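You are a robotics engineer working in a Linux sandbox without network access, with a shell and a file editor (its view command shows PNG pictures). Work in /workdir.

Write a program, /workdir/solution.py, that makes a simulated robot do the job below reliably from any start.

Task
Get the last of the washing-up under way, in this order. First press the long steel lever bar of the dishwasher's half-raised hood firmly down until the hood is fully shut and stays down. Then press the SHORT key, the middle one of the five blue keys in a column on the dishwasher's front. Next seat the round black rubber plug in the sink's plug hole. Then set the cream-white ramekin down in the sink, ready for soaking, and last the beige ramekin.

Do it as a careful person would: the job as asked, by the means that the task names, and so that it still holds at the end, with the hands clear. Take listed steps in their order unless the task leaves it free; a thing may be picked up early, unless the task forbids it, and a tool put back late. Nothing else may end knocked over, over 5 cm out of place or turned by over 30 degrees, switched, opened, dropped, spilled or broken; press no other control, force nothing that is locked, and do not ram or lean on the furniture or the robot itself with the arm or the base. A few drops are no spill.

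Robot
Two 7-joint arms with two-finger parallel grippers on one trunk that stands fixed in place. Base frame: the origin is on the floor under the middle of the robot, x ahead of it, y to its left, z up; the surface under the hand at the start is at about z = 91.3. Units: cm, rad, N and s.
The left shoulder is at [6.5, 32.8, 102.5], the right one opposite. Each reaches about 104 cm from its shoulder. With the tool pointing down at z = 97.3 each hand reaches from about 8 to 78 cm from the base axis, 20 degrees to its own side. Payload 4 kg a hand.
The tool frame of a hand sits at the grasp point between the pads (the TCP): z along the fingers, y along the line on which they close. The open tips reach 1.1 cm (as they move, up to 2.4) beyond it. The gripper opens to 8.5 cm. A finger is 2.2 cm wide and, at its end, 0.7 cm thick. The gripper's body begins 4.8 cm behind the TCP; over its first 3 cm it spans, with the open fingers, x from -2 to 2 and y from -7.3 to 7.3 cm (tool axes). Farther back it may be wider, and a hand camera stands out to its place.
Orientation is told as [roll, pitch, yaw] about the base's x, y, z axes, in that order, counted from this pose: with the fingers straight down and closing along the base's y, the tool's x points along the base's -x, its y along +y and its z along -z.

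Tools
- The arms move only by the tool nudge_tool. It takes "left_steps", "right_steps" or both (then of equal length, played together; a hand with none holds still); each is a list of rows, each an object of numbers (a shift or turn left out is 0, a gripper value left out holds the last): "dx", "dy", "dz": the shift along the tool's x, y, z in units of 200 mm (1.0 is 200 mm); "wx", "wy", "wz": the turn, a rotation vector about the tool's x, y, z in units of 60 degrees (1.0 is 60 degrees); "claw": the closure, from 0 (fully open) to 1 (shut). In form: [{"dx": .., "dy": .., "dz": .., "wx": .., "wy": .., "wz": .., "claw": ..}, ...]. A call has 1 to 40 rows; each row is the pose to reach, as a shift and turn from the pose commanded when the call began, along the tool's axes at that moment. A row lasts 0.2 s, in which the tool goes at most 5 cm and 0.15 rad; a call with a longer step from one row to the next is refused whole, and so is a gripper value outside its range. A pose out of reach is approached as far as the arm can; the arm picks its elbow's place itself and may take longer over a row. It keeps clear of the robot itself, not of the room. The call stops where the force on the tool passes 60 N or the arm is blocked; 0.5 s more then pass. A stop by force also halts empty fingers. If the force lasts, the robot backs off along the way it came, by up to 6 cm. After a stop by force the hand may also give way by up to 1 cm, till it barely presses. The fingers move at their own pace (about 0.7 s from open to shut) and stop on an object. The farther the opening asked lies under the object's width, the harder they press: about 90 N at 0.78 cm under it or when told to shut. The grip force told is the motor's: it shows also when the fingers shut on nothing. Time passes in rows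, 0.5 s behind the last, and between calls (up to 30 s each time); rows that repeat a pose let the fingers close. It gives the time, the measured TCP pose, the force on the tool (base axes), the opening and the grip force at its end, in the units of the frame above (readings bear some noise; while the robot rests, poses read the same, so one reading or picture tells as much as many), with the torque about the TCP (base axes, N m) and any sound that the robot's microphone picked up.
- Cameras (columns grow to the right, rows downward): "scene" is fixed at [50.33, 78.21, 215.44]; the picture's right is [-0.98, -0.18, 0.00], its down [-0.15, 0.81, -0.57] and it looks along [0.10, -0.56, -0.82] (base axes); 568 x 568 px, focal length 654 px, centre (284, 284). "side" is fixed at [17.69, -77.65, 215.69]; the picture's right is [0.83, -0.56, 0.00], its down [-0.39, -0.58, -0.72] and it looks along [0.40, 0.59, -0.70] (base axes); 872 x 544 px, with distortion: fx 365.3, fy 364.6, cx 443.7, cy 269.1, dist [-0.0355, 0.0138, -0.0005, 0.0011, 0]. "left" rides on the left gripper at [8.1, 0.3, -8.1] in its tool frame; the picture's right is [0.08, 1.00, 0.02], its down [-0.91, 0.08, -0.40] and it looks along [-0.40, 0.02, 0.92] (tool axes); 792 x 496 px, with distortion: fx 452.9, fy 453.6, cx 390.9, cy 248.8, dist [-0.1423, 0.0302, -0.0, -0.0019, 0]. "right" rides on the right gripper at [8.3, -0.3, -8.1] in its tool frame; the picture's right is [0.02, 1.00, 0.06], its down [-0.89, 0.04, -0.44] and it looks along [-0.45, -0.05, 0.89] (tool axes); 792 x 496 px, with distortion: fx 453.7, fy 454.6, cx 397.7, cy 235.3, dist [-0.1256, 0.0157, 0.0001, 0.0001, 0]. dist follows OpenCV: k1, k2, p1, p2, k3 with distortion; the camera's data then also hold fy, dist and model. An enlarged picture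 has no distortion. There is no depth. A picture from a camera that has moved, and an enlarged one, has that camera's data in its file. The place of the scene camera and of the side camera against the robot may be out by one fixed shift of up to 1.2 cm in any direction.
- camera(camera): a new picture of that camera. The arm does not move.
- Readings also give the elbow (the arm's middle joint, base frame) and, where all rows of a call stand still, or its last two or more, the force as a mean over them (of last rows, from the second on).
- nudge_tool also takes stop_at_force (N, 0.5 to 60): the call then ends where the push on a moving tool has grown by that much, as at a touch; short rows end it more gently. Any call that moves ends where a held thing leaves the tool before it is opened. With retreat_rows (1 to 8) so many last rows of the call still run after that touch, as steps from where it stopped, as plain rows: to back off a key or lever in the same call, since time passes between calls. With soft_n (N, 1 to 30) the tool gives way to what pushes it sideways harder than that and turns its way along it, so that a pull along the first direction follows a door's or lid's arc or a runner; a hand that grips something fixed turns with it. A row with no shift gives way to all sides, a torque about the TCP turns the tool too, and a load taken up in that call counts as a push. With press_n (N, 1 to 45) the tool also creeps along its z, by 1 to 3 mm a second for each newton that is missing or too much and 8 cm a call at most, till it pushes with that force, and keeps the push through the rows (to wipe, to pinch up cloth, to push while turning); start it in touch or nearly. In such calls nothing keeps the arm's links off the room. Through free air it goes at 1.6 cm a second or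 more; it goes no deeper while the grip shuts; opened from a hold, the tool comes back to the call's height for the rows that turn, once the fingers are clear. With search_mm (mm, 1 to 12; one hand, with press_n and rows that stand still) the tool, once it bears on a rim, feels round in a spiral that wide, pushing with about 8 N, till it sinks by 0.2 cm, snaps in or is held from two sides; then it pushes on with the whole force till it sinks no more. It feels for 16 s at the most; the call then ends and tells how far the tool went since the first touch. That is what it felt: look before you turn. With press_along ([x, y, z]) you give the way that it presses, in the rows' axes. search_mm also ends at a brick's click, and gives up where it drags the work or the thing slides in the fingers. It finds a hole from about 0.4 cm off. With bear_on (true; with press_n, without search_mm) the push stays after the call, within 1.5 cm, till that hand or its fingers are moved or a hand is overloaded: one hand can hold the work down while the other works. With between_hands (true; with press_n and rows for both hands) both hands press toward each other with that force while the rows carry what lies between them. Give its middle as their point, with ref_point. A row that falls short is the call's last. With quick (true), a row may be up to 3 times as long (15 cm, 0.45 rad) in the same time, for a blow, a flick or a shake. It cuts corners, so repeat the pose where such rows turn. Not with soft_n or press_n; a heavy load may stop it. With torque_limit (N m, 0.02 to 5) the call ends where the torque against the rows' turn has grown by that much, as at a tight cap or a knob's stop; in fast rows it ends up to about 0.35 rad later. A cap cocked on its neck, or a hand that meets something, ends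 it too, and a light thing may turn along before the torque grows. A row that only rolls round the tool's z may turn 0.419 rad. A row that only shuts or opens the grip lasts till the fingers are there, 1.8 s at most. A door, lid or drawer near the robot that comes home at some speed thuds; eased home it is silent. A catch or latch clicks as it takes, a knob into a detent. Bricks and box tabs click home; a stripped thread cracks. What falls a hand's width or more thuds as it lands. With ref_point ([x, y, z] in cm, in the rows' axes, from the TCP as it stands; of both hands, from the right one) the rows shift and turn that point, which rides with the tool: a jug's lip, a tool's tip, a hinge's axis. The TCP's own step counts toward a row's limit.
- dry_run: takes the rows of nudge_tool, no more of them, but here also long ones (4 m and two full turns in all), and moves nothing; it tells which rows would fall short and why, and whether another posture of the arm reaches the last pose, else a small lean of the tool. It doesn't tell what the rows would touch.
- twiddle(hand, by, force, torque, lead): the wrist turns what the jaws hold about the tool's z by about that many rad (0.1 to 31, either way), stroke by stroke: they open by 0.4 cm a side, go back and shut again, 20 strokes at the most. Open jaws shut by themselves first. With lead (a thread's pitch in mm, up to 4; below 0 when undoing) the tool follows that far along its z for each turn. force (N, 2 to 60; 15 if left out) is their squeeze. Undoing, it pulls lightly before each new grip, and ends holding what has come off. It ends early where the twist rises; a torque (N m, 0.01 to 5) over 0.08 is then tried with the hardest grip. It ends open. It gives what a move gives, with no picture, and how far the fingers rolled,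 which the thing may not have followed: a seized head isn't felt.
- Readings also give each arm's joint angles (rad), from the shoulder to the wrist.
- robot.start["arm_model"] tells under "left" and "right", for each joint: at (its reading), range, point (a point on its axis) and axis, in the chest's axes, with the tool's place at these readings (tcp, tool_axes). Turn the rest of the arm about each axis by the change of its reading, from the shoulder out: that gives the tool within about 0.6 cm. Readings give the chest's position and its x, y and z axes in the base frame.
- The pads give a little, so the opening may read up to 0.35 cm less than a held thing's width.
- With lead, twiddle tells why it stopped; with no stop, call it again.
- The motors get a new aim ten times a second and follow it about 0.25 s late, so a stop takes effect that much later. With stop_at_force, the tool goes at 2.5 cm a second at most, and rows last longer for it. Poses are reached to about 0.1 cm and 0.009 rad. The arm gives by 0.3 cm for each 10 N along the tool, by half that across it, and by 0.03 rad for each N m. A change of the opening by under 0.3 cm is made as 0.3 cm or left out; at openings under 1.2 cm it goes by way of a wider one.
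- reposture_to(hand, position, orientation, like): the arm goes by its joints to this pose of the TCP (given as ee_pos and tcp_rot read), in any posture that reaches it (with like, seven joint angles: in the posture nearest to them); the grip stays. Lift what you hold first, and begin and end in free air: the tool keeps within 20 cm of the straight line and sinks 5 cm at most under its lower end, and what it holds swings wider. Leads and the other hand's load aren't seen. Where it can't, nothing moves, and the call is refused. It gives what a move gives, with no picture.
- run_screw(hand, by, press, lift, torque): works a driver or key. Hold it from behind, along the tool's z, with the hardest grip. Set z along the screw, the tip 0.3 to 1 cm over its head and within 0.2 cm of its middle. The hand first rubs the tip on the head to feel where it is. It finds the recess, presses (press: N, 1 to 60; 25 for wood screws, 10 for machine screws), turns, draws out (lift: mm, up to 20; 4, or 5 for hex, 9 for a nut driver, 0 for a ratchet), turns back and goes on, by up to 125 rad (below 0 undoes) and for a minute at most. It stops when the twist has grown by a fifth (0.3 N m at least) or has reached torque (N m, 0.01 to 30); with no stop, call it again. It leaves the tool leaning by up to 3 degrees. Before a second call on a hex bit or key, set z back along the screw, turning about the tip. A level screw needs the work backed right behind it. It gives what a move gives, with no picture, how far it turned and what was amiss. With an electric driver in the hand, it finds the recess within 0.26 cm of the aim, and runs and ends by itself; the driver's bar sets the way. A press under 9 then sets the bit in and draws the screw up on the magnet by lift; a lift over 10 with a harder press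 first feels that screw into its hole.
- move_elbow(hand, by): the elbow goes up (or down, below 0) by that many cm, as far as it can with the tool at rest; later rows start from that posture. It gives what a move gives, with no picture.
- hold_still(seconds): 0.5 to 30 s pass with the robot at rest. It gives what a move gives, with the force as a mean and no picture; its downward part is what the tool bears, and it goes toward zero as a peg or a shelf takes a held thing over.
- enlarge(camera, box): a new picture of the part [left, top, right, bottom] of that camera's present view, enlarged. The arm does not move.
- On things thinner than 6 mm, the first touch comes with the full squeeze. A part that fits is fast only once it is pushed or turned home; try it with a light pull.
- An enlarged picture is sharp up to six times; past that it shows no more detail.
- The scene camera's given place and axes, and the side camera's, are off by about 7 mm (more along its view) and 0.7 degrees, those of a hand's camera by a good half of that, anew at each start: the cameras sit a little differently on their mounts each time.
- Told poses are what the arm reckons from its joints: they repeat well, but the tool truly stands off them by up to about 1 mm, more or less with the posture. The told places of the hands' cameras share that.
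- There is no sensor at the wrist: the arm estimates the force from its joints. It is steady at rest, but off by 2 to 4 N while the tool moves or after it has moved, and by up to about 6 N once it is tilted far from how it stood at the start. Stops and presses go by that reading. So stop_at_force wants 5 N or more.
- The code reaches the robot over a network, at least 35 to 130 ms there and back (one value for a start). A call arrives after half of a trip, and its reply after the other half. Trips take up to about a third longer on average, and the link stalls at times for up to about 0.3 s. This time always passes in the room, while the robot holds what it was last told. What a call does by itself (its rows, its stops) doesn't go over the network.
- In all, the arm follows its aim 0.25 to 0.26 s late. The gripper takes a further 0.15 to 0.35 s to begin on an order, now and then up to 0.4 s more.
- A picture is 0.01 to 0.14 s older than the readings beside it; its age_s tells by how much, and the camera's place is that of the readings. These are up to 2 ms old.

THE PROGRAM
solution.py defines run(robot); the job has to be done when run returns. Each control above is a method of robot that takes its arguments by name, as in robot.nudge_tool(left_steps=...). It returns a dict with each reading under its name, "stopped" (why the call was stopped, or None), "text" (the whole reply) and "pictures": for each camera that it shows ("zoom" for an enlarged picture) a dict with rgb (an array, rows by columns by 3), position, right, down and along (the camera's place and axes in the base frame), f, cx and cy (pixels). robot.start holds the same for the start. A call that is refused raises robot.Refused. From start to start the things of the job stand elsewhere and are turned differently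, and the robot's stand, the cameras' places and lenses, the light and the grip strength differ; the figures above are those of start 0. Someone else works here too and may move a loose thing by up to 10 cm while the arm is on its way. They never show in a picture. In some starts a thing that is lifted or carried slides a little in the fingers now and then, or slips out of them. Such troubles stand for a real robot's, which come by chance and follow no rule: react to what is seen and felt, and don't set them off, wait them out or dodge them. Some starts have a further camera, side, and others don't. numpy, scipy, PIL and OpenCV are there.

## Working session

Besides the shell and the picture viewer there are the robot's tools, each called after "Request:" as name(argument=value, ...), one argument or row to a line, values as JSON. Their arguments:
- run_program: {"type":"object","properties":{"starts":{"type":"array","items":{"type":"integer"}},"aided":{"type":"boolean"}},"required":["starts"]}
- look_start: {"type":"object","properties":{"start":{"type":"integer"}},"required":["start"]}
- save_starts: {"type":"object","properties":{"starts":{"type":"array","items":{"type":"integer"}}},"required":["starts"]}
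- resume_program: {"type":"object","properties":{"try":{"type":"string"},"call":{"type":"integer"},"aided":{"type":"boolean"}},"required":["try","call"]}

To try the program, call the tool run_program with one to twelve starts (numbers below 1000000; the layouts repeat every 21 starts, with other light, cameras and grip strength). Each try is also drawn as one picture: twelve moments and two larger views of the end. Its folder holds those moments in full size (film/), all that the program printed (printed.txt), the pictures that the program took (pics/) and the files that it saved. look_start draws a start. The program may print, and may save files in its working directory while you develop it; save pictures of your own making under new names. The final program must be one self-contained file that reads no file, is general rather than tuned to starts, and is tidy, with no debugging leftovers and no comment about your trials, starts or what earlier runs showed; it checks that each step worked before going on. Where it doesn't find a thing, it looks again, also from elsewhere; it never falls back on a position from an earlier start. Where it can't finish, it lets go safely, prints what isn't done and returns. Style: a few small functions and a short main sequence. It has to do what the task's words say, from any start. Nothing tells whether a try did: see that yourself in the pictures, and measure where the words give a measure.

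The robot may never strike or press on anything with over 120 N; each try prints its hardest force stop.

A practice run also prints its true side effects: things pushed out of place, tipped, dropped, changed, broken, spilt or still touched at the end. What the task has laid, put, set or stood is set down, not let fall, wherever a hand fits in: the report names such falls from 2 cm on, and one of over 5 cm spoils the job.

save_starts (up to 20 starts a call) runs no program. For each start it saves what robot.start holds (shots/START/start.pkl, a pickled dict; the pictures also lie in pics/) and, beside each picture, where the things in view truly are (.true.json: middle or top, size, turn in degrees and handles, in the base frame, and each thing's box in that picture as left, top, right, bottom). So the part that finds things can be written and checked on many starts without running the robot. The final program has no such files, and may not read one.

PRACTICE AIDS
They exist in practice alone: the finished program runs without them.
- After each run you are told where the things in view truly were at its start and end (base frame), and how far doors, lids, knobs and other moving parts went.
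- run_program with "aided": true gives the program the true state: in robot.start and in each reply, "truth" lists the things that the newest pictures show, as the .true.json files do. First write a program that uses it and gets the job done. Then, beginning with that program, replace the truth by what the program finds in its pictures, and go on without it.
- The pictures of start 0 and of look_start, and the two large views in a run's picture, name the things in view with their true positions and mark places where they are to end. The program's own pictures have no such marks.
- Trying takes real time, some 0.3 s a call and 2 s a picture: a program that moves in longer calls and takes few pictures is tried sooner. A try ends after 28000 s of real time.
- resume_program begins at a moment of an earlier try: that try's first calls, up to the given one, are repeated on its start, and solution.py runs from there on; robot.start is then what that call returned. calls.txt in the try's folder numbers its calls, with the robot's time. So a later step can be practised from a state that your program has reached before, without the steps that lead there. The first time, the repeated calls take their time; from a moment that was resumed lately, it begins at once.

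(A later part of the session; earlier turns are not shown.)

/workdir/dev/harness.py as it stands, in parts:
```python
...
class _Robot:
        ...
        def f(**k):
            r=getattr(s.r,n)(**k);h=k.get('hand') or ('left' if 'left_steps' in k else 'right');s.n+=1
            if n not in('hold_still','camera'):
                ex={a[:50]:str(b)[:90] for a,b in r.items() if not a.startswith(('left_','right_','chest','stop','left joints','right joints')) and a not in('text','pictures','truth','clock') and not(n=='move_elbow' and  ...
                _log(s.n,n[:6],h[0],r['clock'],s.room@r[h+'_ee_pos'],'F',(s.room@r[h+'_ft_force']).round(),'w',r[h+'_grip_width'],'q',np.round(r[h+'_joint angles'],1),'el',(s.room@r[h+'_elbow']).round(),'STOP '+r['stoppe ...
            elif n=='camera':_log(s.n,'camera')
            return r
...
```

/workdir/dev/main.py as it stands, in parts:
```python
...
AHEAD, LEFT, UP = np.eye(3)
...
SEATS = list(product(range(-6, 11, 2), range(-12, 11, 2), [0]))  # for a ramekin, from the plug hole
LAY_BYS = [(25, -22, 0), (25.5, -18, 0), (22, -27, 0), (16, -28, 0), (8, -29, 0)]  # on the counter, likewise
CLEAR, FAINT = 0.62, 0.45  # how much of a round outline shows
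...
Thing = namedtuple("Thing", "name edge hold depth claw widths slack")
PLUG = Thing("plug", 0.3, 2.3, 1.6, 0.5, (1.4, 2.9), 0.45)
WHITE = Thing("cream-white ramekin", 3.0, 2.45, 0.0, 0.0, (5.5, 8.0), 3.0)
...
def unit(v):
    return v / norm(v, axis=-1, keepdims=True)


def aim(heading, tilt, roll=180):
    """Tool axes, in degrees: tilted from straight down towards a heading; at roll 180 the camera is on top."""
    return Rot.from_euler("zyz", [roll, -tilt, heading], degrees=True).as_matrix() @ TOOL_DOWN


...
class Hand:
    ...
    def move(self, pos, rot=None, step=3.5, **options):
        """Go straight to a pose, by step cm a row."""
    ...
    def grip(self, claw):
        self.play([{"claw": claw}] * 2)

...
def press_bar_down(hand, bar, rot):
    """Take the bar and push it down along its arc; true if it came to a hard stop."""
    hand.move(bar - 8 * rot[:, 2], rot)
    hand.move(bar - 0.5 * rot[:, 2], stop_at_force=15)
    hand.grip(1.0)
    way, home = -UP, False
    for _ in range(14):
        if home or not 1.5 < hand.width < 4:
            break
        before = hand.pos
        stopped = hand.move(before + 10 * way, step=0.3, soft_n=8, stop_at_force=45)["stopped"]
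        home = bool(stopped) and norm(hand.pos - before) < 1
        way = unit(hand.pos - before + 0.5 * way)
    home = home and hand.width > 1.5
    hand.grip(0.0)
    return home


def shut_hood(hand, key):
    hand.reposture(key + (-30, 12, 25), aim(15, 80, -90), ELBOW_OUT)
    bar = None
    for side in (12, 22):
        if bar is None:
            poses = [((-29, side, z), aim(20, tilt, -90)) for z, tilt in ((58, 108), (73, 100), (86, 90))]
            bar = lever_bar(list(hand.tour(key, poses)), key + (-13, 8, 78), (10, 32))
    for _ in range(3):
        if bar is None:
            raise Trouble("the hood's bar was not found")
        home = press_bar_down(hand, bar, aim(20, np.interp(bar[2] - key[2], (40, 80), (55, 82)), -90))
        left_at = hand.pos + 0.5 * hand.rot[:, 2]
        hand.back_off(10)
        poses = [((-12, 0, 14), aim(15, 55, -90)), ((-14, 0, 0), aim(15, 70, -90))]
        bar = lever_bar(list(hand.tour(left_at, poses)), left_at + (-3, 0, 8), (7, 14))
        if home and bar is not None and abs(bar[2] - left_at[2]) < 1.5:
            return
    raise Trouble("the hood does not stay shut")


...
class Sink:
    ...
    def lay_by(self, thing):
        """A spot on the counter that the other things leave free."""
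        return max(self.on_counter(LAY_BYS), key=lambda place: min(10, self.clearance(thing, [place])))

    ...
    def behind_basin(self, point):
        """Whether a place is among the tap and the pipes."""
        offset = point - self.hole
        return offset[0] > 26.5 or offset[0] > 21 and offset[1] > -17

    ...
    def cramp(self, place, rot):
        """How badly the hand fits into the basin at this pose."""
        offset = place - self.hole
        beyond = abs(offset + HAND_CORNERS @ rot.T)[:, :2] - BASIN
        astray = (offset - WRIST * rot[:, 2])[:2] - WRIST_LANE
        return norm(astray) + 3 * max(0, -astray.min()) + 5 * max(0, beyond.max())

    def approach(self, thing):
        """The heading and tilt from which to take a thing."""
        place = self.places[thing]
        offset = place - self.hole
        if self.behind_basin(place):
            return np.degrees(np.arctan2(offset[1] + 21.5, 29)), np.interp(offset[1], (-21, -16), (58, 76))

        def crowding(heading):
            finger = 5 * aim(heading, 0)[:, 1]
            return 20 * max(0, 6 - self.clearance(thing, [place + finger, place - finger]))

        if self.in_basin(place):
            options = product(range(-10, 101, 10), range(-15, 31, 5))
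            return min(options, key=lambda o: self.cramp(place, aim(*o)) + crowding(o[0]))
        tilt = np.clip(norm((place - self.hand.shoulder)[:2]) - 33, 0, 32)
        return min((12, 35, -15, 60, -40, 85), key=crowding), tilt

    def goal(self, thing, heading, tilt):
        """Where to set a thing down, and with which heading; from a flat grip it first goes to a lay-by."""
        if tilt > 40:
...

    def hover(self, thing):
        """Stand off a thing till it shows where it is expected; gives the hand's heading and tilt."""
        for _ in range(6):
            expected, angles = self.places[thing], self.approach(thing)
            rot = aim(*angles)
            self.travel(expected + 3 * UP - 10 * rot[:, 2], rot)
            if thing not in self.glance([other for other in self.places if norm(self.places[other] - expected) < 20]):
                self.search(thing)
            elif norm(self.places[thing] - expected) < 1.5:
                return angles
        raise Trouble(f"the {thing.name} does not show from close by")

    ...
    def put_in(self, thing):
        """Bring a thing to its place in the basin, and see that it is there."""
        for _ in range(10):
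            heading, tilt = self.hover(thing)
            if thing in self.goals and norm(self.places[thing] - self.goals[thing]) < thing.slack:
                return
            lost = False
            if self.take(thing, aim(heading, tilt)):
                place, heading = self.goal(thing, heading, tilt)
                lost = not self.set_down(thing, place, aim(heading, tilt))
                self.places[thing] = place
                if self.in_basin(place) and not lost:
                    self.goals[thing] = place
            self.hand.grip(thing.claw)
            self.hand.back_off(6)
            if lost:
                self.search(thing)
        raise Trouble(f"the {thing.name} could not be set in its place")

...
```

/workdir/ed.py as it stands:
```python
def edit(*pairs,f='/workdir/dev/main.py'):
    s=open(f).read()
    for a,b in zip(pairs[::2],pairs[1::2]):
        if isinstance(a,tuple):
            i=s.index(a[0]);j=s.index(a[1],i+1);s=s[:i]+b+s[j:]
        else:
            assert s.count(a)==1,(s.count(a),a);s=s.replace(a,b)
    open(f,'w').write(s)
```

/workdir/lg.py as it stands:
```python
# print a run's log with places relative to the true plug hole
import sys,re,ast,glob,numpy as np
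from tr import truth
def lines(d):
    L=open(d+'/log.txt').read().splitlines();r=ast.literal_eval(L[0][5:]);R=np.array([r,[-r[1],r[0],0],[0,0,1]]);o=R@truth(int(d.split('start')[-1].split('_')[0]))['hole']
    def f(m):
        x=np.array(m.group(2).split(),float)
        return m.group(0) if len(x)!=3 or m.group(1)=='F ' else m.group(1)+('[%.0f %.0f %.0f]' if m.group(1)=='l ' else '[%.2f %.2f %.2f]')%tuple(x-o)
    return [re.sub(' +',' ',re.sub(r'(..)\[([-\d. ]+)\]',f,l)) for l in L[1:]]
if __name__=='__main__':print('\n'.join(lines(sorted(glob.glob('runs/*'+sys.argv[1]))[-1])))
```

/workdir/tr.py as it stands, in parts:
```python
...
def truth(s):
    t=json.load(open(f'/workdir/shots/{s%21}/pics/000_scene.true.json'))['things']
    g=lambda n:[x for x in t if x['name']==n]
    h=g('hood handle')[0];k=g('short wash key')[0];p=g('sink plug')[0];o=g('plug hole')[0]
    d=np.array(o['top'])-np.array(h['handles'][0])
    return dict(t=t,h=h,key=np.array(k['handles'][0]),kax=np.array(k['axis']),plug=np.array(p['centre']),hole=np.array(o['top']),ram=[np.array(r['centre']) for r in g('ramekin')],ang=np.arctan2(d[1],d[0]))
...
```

```bash
cd /workdir && python3 lg.py 012_start1012 | sed 's/ q .* el/ el/' | grep -v colour | awk '/^108 /{p=1} p' | grep -v round_th | cut -c1-120 | head -24; python3 lg.py 012_start1000 | awk '/lever_bar/{p=1} p' | cut -c1-200 | head -34
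```

```text
108 nudge_ r 193.6 [17.19 -17.05 34.59] F [-0. 1. 1.] w 8.52 el [-20 -26 72] 
110 camera
>> glance -> {'plug': '[26.56 -14.70 29.14]'}
>> hover plug -> (13.08, 76.00)
111 nudge_ r 197.2 [17.23 -17.07 34.60] F [-0. 1. 2.] w 4.28 el [-20 -26 72] 
112 nudge_ r 198.2 [20.35 -16.18 32.77] F [-2. 1. 1.] w 4.28 el [-18 -25 70] 
114 camera
>> glance -> {'plug': '[26.72 -14.70 29.14]'}
115 nudge_ r 203.2 [25.08 -15.07 31.60] F [-1. 1. 2.] w 4.24 el [-16 -25 68] 
116 nudge_ r 204.9 [25.06 -15.08 31.62] F [-2. 1. 2.] w 1.92 el [-16 -25 68] 
117 nudge_ r 206.9 [20.30 -16.12 32.82] F [-1. 2. 1.] w 1.92 el [-18 -25 70] 
>> take plug -> True
>> goal plug -> ([24.98 -22.10 29.14], 13.08)
118 nudge_ r 209.1 [23.47 -21.30 33.73] F [ 1. 16. 5.] w 1.92 el [-17 -29 71] 
119 nudge_ r 211.4 [23.52 -21.03 33.12] F [1. 4. 0.] w 1.92 el [-17 -28 70] STOP row 8 (right hand): the force on the to
>> set_down plug -> True
120 nudge_ r 213.0 [23.54 -21.08 33.21] F [1. 4. 1.] w 4.24 el [-17 -28 70] 
121 nudge_ r 214.4 [17.74 -21.88 34.80] F [-0. 8. 4.] w 4.24 el [-20 -29 73] 
122 nudge_ r 215.3 [17.78 -22.41 36.92] F [-1. 0. 1.] w 4.24 el [-21 -30 74] 
123 nudge_ r 217.6 [19.79 -23.16 40.57] F [-1. -0. 1.] w 4.24 el [-25 -33 77] 
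125 camera
>> glance -> {'plug': '[25.22 -20.74 29.14]'}
>> hover plug -> (12, 32.00)
126 nudge_ r 220.2 [19.84 -23.12 40.60] F [-1. -1. 1.] w 4.24 el [-25 -33 77] 
>> lever_bar -> [-59.55 49.53 90.66]
34 nudge_ l 46.9 [-67.00 46.78 91.78] F [-2. -2. -2.] w 8.53 q [ 0.5 -0.3 0.8 1.2 -0.9 1.1 -0.7] el [-105 10 80] 
35 nudge_ l 50.4 [-59.97 49.40 90.72] F [-1. -4. -2.] w 8.53 q [ 0.6 -0.1 0.8 1.2 -1. 1. -0.6] el [-100 12 81] 
36 nudge_ l 52.4 [-60.06 49.30 90.93] F [ 1. -2. 3.] w 2.48 q [ 0.6 -0.2 0.8 1.2 -1. 1. -0.6] el [-100 12 81] 
37 nudge_ l 59.7 [-59.81 49.30 81.10] F [5. 4. 7.] w 2.48 q [ 0.7 -0.3 0.8 1.7 -1.2 0.6 -0.1] el [-106 12 80] 
38 nudge_ l 67.1 [-58.47 49.23 71.18] F [ 8. -1. 8.] w 2.48 q [ 0.9 -0.3 1.1 2.1 -1.8 0.7 0.6] el [-104 14 80] 
39 nudge_ l 74.4 [-55.86 49.23 61.43] F [ 6. -1. 6.] w 2.48 q [ 0.7 0.4 1.2 2.3 -2.3 1.6 0.8] el [-79 18 79] 
40 nudge_ l 81.8 [-52.09 49.21 52.00] F [ 6. -2. 5.] w 2.48 q [ 0.4 0.8 0.8 2.4 -2.7 2.1 0.9] el [-68 27 69] 
41 nudge_ l 87.8 [-50.25 49.21 48.53] F [-4. -1. 1.] w 2.48 q [ 0. 0.9 0.1 2.3 -2.6 2.1 1.4] el [-74 38 67] STOP row 28 (left hand): the force on the tool changed by as much as was asked; the {'heard'
42 nudge_ l 88.6 [-50.25 49.21 48.53] F [-4. -2. 0.] w 2.48 q [ 0. 0.9 0.1 2.3 -2.6 2.1 1.4] el [-74 38 67] {'left hand out of reach, approached as far as the a': 'row 1 (row 1: joint 6 at its end (1 
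43 nudge_ l 89.4 [-50.24 49.21 48.54] F [-4. -2. 0.] w 2.48 q [ 0. 0.9 0.1 2.3 -2.6 2.1 1.4] el [-74 38 67] {'left hand out of reach, approached as far as the a': 'row 1 (row 1: joint 6 at its end (1 
44 nudge_ l 90.1 [-50.24 49.21 48.54] F [-6. -3. 1.] w 2.48 q [ 0. 0.9 0.1 2.3 -2.6 2.1 1.4] el [-74 38 67] {'left hand out of reach, approached as far as the a': 'row 1 (row 1: joint 6 at its end (1 
45 nudge_ l 90.9 [-50.23 49.22 48.54] F [-4. -2. 3.] w 2.48 q [ 0. 0.9 0.1 2.3 -2.6 2.1 1.4] el [-74 38 67] {'left hand out of reach, approached as far as the a': 'row 1 (row 1: joint 6 at its end (1 
46 nudge_ l 91.6 [-50.23 49.22 48.54] F [-2. -0. 3.] w 2.48 q [ 0. 0.9 0.1 2.3 -2.6 2.1 1.4] el [-74 38 67] {'left hand out of reach, approached as far as the a': 'row 1 (row 1: joint 6 at its end (1 
47 nudge_ l 92.4 [-50.23 49.23 48.54] F [-2. -0. 3.] w 2.48 q [ 0. 0.9 0.1 2.3 -2.6 2.1 1.4] el [-74 38 67] {'left hand out of reach, approached as far as the a': 'row 1 (row 1: joint 6 at its end (1 
48 nudge_ l 93.1 [-50.23 49.23 48.54] F [-4. -2. 0.] w 2.48 q [ 0. 0.9 0.1 2.3 -2.6 2.1 1.4] el [-74 38 67] {'left hand out of reach, approached as far as the a': 'row 1 (row 1: joint 6 at its end (1 
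49 nudge_ l 93.9 [-50.23 49.23 48.55] F [-6. -3. 1.] w 2.48 q [ 0. 0.9 0.1 2.3 -2.6 2.1 1.4] el [-74 38 67] {'left hand out of reach, approached as far as the a': 'row 1 (row 1: joint 6 at its end (1 
50 nudge_ l 94.6 [-50.21 49.23 48.55] F [-4. -2. 0.] w 2.48 q [ 0. 0.9 0.1 2.3 -2.6 2.1 1.4] el [-74 38 67] {'left hand out of reach, approached as far as the a': 'row 1 (row 1: joint 6 at its end (1 
51 nudge_ l 96.8 [-50.17 49.23 48.54] F [-1. -1. -3.] w 8.48 q [ 0. 0.9 0.1 2.3 -2.6 2.1 1.4] el [-74 38 67] 
>> press_bar_down -> False
52 nudge_ l 98.8 [-58.61 45.87 44.38] F [-0. -2. -3.] w 8.48 q [-0.5 1.1 -0.3 2.5 -2.1 2. 2. ] el [-88 50 59] 
53 nudge_ l 103.3 [-61.76 49.37 62.80] F [ 3. -0. -1.] w 8.48 q [-1.4 0.8 -2.1 1.6 -2.4 -1. 1.6] el [-115 36 69] 
55 camera
56 nudge_ l 106.0 [-63.74 49.37 48.71] F [-0. -0. -2.] w 8.48 q [-1.6 1. -1.8 2.2 -2. -0.2 1.4] el [-122 35 62] 
58 camera
>> lever_bar -> [-49.35 49.40 48.44]
59 nudge_ l 109.2 [-55.63 47.14 52.91] F [-1. 1. -1.] w 8.48 q [-1.3 0.6 -1.9 2. -2.2 -0.5 1.2] el [-110 32 74] 
60 nudge_ l 112.8 [-49.68 49.28 48.66] F [-0. -0. -1.] w 8.48 q [-1. 0.6 -1.5 1.9 -2.1 -0.3 1.1] el [-103 34 75] 
61 nudge_ l 114.5 [-49.69 49.26 48.78] F [2. 1. 0.] w 2.81 q [-1. 0.6 -1.5 1.9 -2.1 -0.3 1.1] el [-103 34 75] 
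62 nudge_ l 117.0 [-49.67 49.31 48.76] F [-4. -2. 3.] w 2.65 q [-1. 0.6 -1.5 1.9 -2.1 -0.2 1.1] el [-103 34 75] STOP row 10 (left hand): the force on the tool changed by as much as was asked; the 
63 nudge_ l 120.2 [-49.69 49.23 48.76] F [ 1. 1. -2.] w 8.53 q [-1. 0.6 -1.5 2. -2. -0.2 1.1] el [-103 33 75] {'left hand out of reach, approached as far as the a': "row 1 (row 1: the arm can't take t
>> press_bar_down -> True
64 nudge_ l 122.1 [-57.71 46.35 53.75] F [ 1. -1. -2.] w 8.53 q [-1.4 0.7 -2. 2. -2.2 -0.5 1.3] el [-114 32 72] 
65 nudge_ l 123.4 [-61.26 49.43 62.56] F [ 0. -1. -2.] w 8.53 q [-1.4 0.8 -2.1 1.6 -2.4 -1. 1.6] el [-114 36 69] 
```

```bash
cd /workdir && cat > e4.py <<'E'
from ed import edit
edit('''LAY_BYS = [(25, -22, 0), (25.5, -18, 0), (22, -27, 0), (16, -28, 0), (8, -29, 0)]''','''LAY_BYS = [(25, -19.5, 0), (25, -23, 0), (22, -27, 0), (16, -28, 0), (8, -29, 0)]''',
'''0.3, 2.3, 1.6, 0.5,''','''0.3, 2.3, 1.6, 0.58,''',
('''    way, home = -UP, False''','''def shut_hood'''),
'''    way, stopped = -UP, False
    for _ in range(14):
        before = hand.pos
        if 1.5 < hand.width < 4:
            stop = hand.move(before + 10 * way, step=0.3, soft_n=8, stop_at_force=45)["stopped"]
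            stopped = bool(stop) or stopped and norm(hand.pos - before) < 1
        if norm(hand.pos - before) < 1:
            break
        way = unit(hand.pos - before + 0.5 * way)
    home = stopped and hand.width > 1.5
    hand.grip(0.0)
    return home


''',
('''    def approach(self, thing):''','''        def crowding'''),
'''    def approach(self, thing, misses):
        """The heading and tilt from which to take a thing; each miss brings another."""
        place = self.places[thing]
        offset = place - self.hole
        swerve, tap_end = [(0, -15.3), (8, -13.5), (-8, -18)][misses % 3]
        if offset[0] > 28.5 and offset[1] > tap_end:
            return 3 + swerve, 76
        if self.behind_basin(place):
            return np.degrees(np.arctan2(offset[1] + 27, 29)) + swerve, np.interp(offset[1], (-21, -17), (58, 67))

''',
'''            options = product(range(-10, 101, 10), range(-15, 31, 5))
            return min(options, key=lambda o: self.cramp(place, aim(*o)) + crowding(o[0]))
        tilt = np.clip(norm((place - self.hand.shoulder)[:2]) - 33, 0, 32)
        return min((12, 35, -15, 60, -40, 85), key=crowding), tilt
''','''            options = product(range(-10, 101, 10), range(-15, 31, 5))
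            heading, tilt = min(options, key=lambda o: self.cramp(place, aim(*o)) + crowding(o[0]))
        else:
            heading = min((12, 35, -15, 60, -40, 85), key=crowding)
            tilt = np.clip(norm((place - self.hand.shoulder)[:2]) - 33, 0, 32)
        return heading + swerve, tilt
''',
'''def hover(self, thing):''','''def hover(self, thing, misses):''',
'''self.approach(thing)
''','''self.approach(thing, misses)
''',
'''        for _ in range(10):
            heading, tilt = self.hover(thing)
''','''        misses = 0
        for _ in range(10):
            heading, tilt = self.hover(thing, misses)
''',
'''                    self.goals[thing] = place
            self.hand.grip''','''                    self.goals[thing] = place
                misses = 0
            else:
                misses += 1
            self.hand.grip''')
E
python3 e4.py && cat dev/main.py dev/harness.py > solution.py && python3 -c "
import numpy as np
from tr import truth
np.set_printoptions(precision=1,suppress=True)
for s in range(21):
    T=truth(s);a=np.arctan2(T['kax'][1],T['kax'][0]);R=np.array([[np.cos(a),np.sin(a),0],[-np.sin(a),np.cos(a),0],[0,0,1]]);f=lambda p:(R@(p-T['hole']))[:2]
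    print(s,f(T['plug']),*[f(r) for r in T['ram']],f(np.array([6.5,-32.8,102.5])))
"
```

```text
0 [ 29.9 -27.2] [-17.8 -28. ] [ -3.5 -28.2] [-47.8 -46.6]
1 [ 31.8 -25.5] [ -8.8 -28.3] [  5.  -28.2] [-38.8 -36.9]
2 [ 13.2 -27.9] [-11.8 -28.2] [  1.  -28.3] [-44.1 -41. ]
3 [ 28.9 -22.6] [-15.7 -28.2] [  3.4 -28.2] [-44.4 -42.4]
4 [ 26.9 -14.8] [ -2.9 -28.2] [ 10.1 -28.2] [-43.4 -39.8]
5 [ 27.4 -18.7] [-12.8 -28.3] [  6.8 -28.1] [-43.2 -40.7]
6 [ 14.1 -28.1] [-11.6 -28.2] [ 26.3 -27.9] [-46.4 -45.7]
7 [ 21.3 -28. ] [ -3.7 -28.3] [  5.8 -28.3] [-46.9 -38.7]
8 [ 24.8 -27.5] [-23.2 -27.8] [  7.1 -28.1] [-46.8 -34.9]
9 [ 26.8 -22.4] [-16.  -28.3] [ -0.3 -27.9] [-46.6 -34.6]
10 [ 31.8 -12.9] [ -6.  -28.2] [  6.2 -28.2] [-41.4 -42.5]
11 [ 27.6 -11.5] [ -9.9 -28.2] [  3.7 -28.3] [-46.9 -44.9]
12 [  6.7 -28.1] [-22.2 -27.4] [ -6.5 -28.1] [-40.  -33.4]
13 [ 31.6 -27.6] [-15.9 -27.9] [ -2.8 -28.2] [-42.7 -26.6]
14 [ 25.6 -27.4] [-11.2 -28.1] [  0.4 -28.2] [-41.2 -35.4]
15 [ 12.4 -27.9] [-22.6 -27.7] [ -1.9 -28.3] [-42.8 -48.2]
16 [  9.4 -27.8] [-17.6 -27.8] [ -4.9 -28.2] [-46.2 -41.3]
17 [ 11.4 -28. ] [-13.5 -28.2] [ -1.6 -28.3] [-45.  -41.3]
18 [ 24.9 -21.6] [-10.3 -28.2] [  6.3 -28.2] [-42.7 -38.9]
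19 [ 30.2 -20.3] [-23.3 -26.9] [  9.4 -28.1] [-44.1 -38.5]
20 [ 31.4 -24.7] [-11.7 -28.2] [  3.2 -28.2] [-41.4 -36.4]
```

```bash
cd /workdir && python3 - <<'E'
from ed import edit
edit('''            return self.lay_by(thing), heading
''','''            return self.lay_by(thing), 3
''','''def goal(self, thing, heading, tilt):''','''def goal(self, thing, tilt):''','''self.goal(thing, heading, tilt)''','''self.goal(thing, tilt)''',
'''hand.move(hold + 1.5 * UP, rot, step=1)''','''hand.move(hold + 1.5 * UP, rot, step=0.5, stop_at_force=15)''')
E
cat dev/main.py dev/harness.py > solution.py; python3 -m pyflakes dev/main.py 2>&1 | head -3
```

```text
python3.13: No module named pyflakes
```

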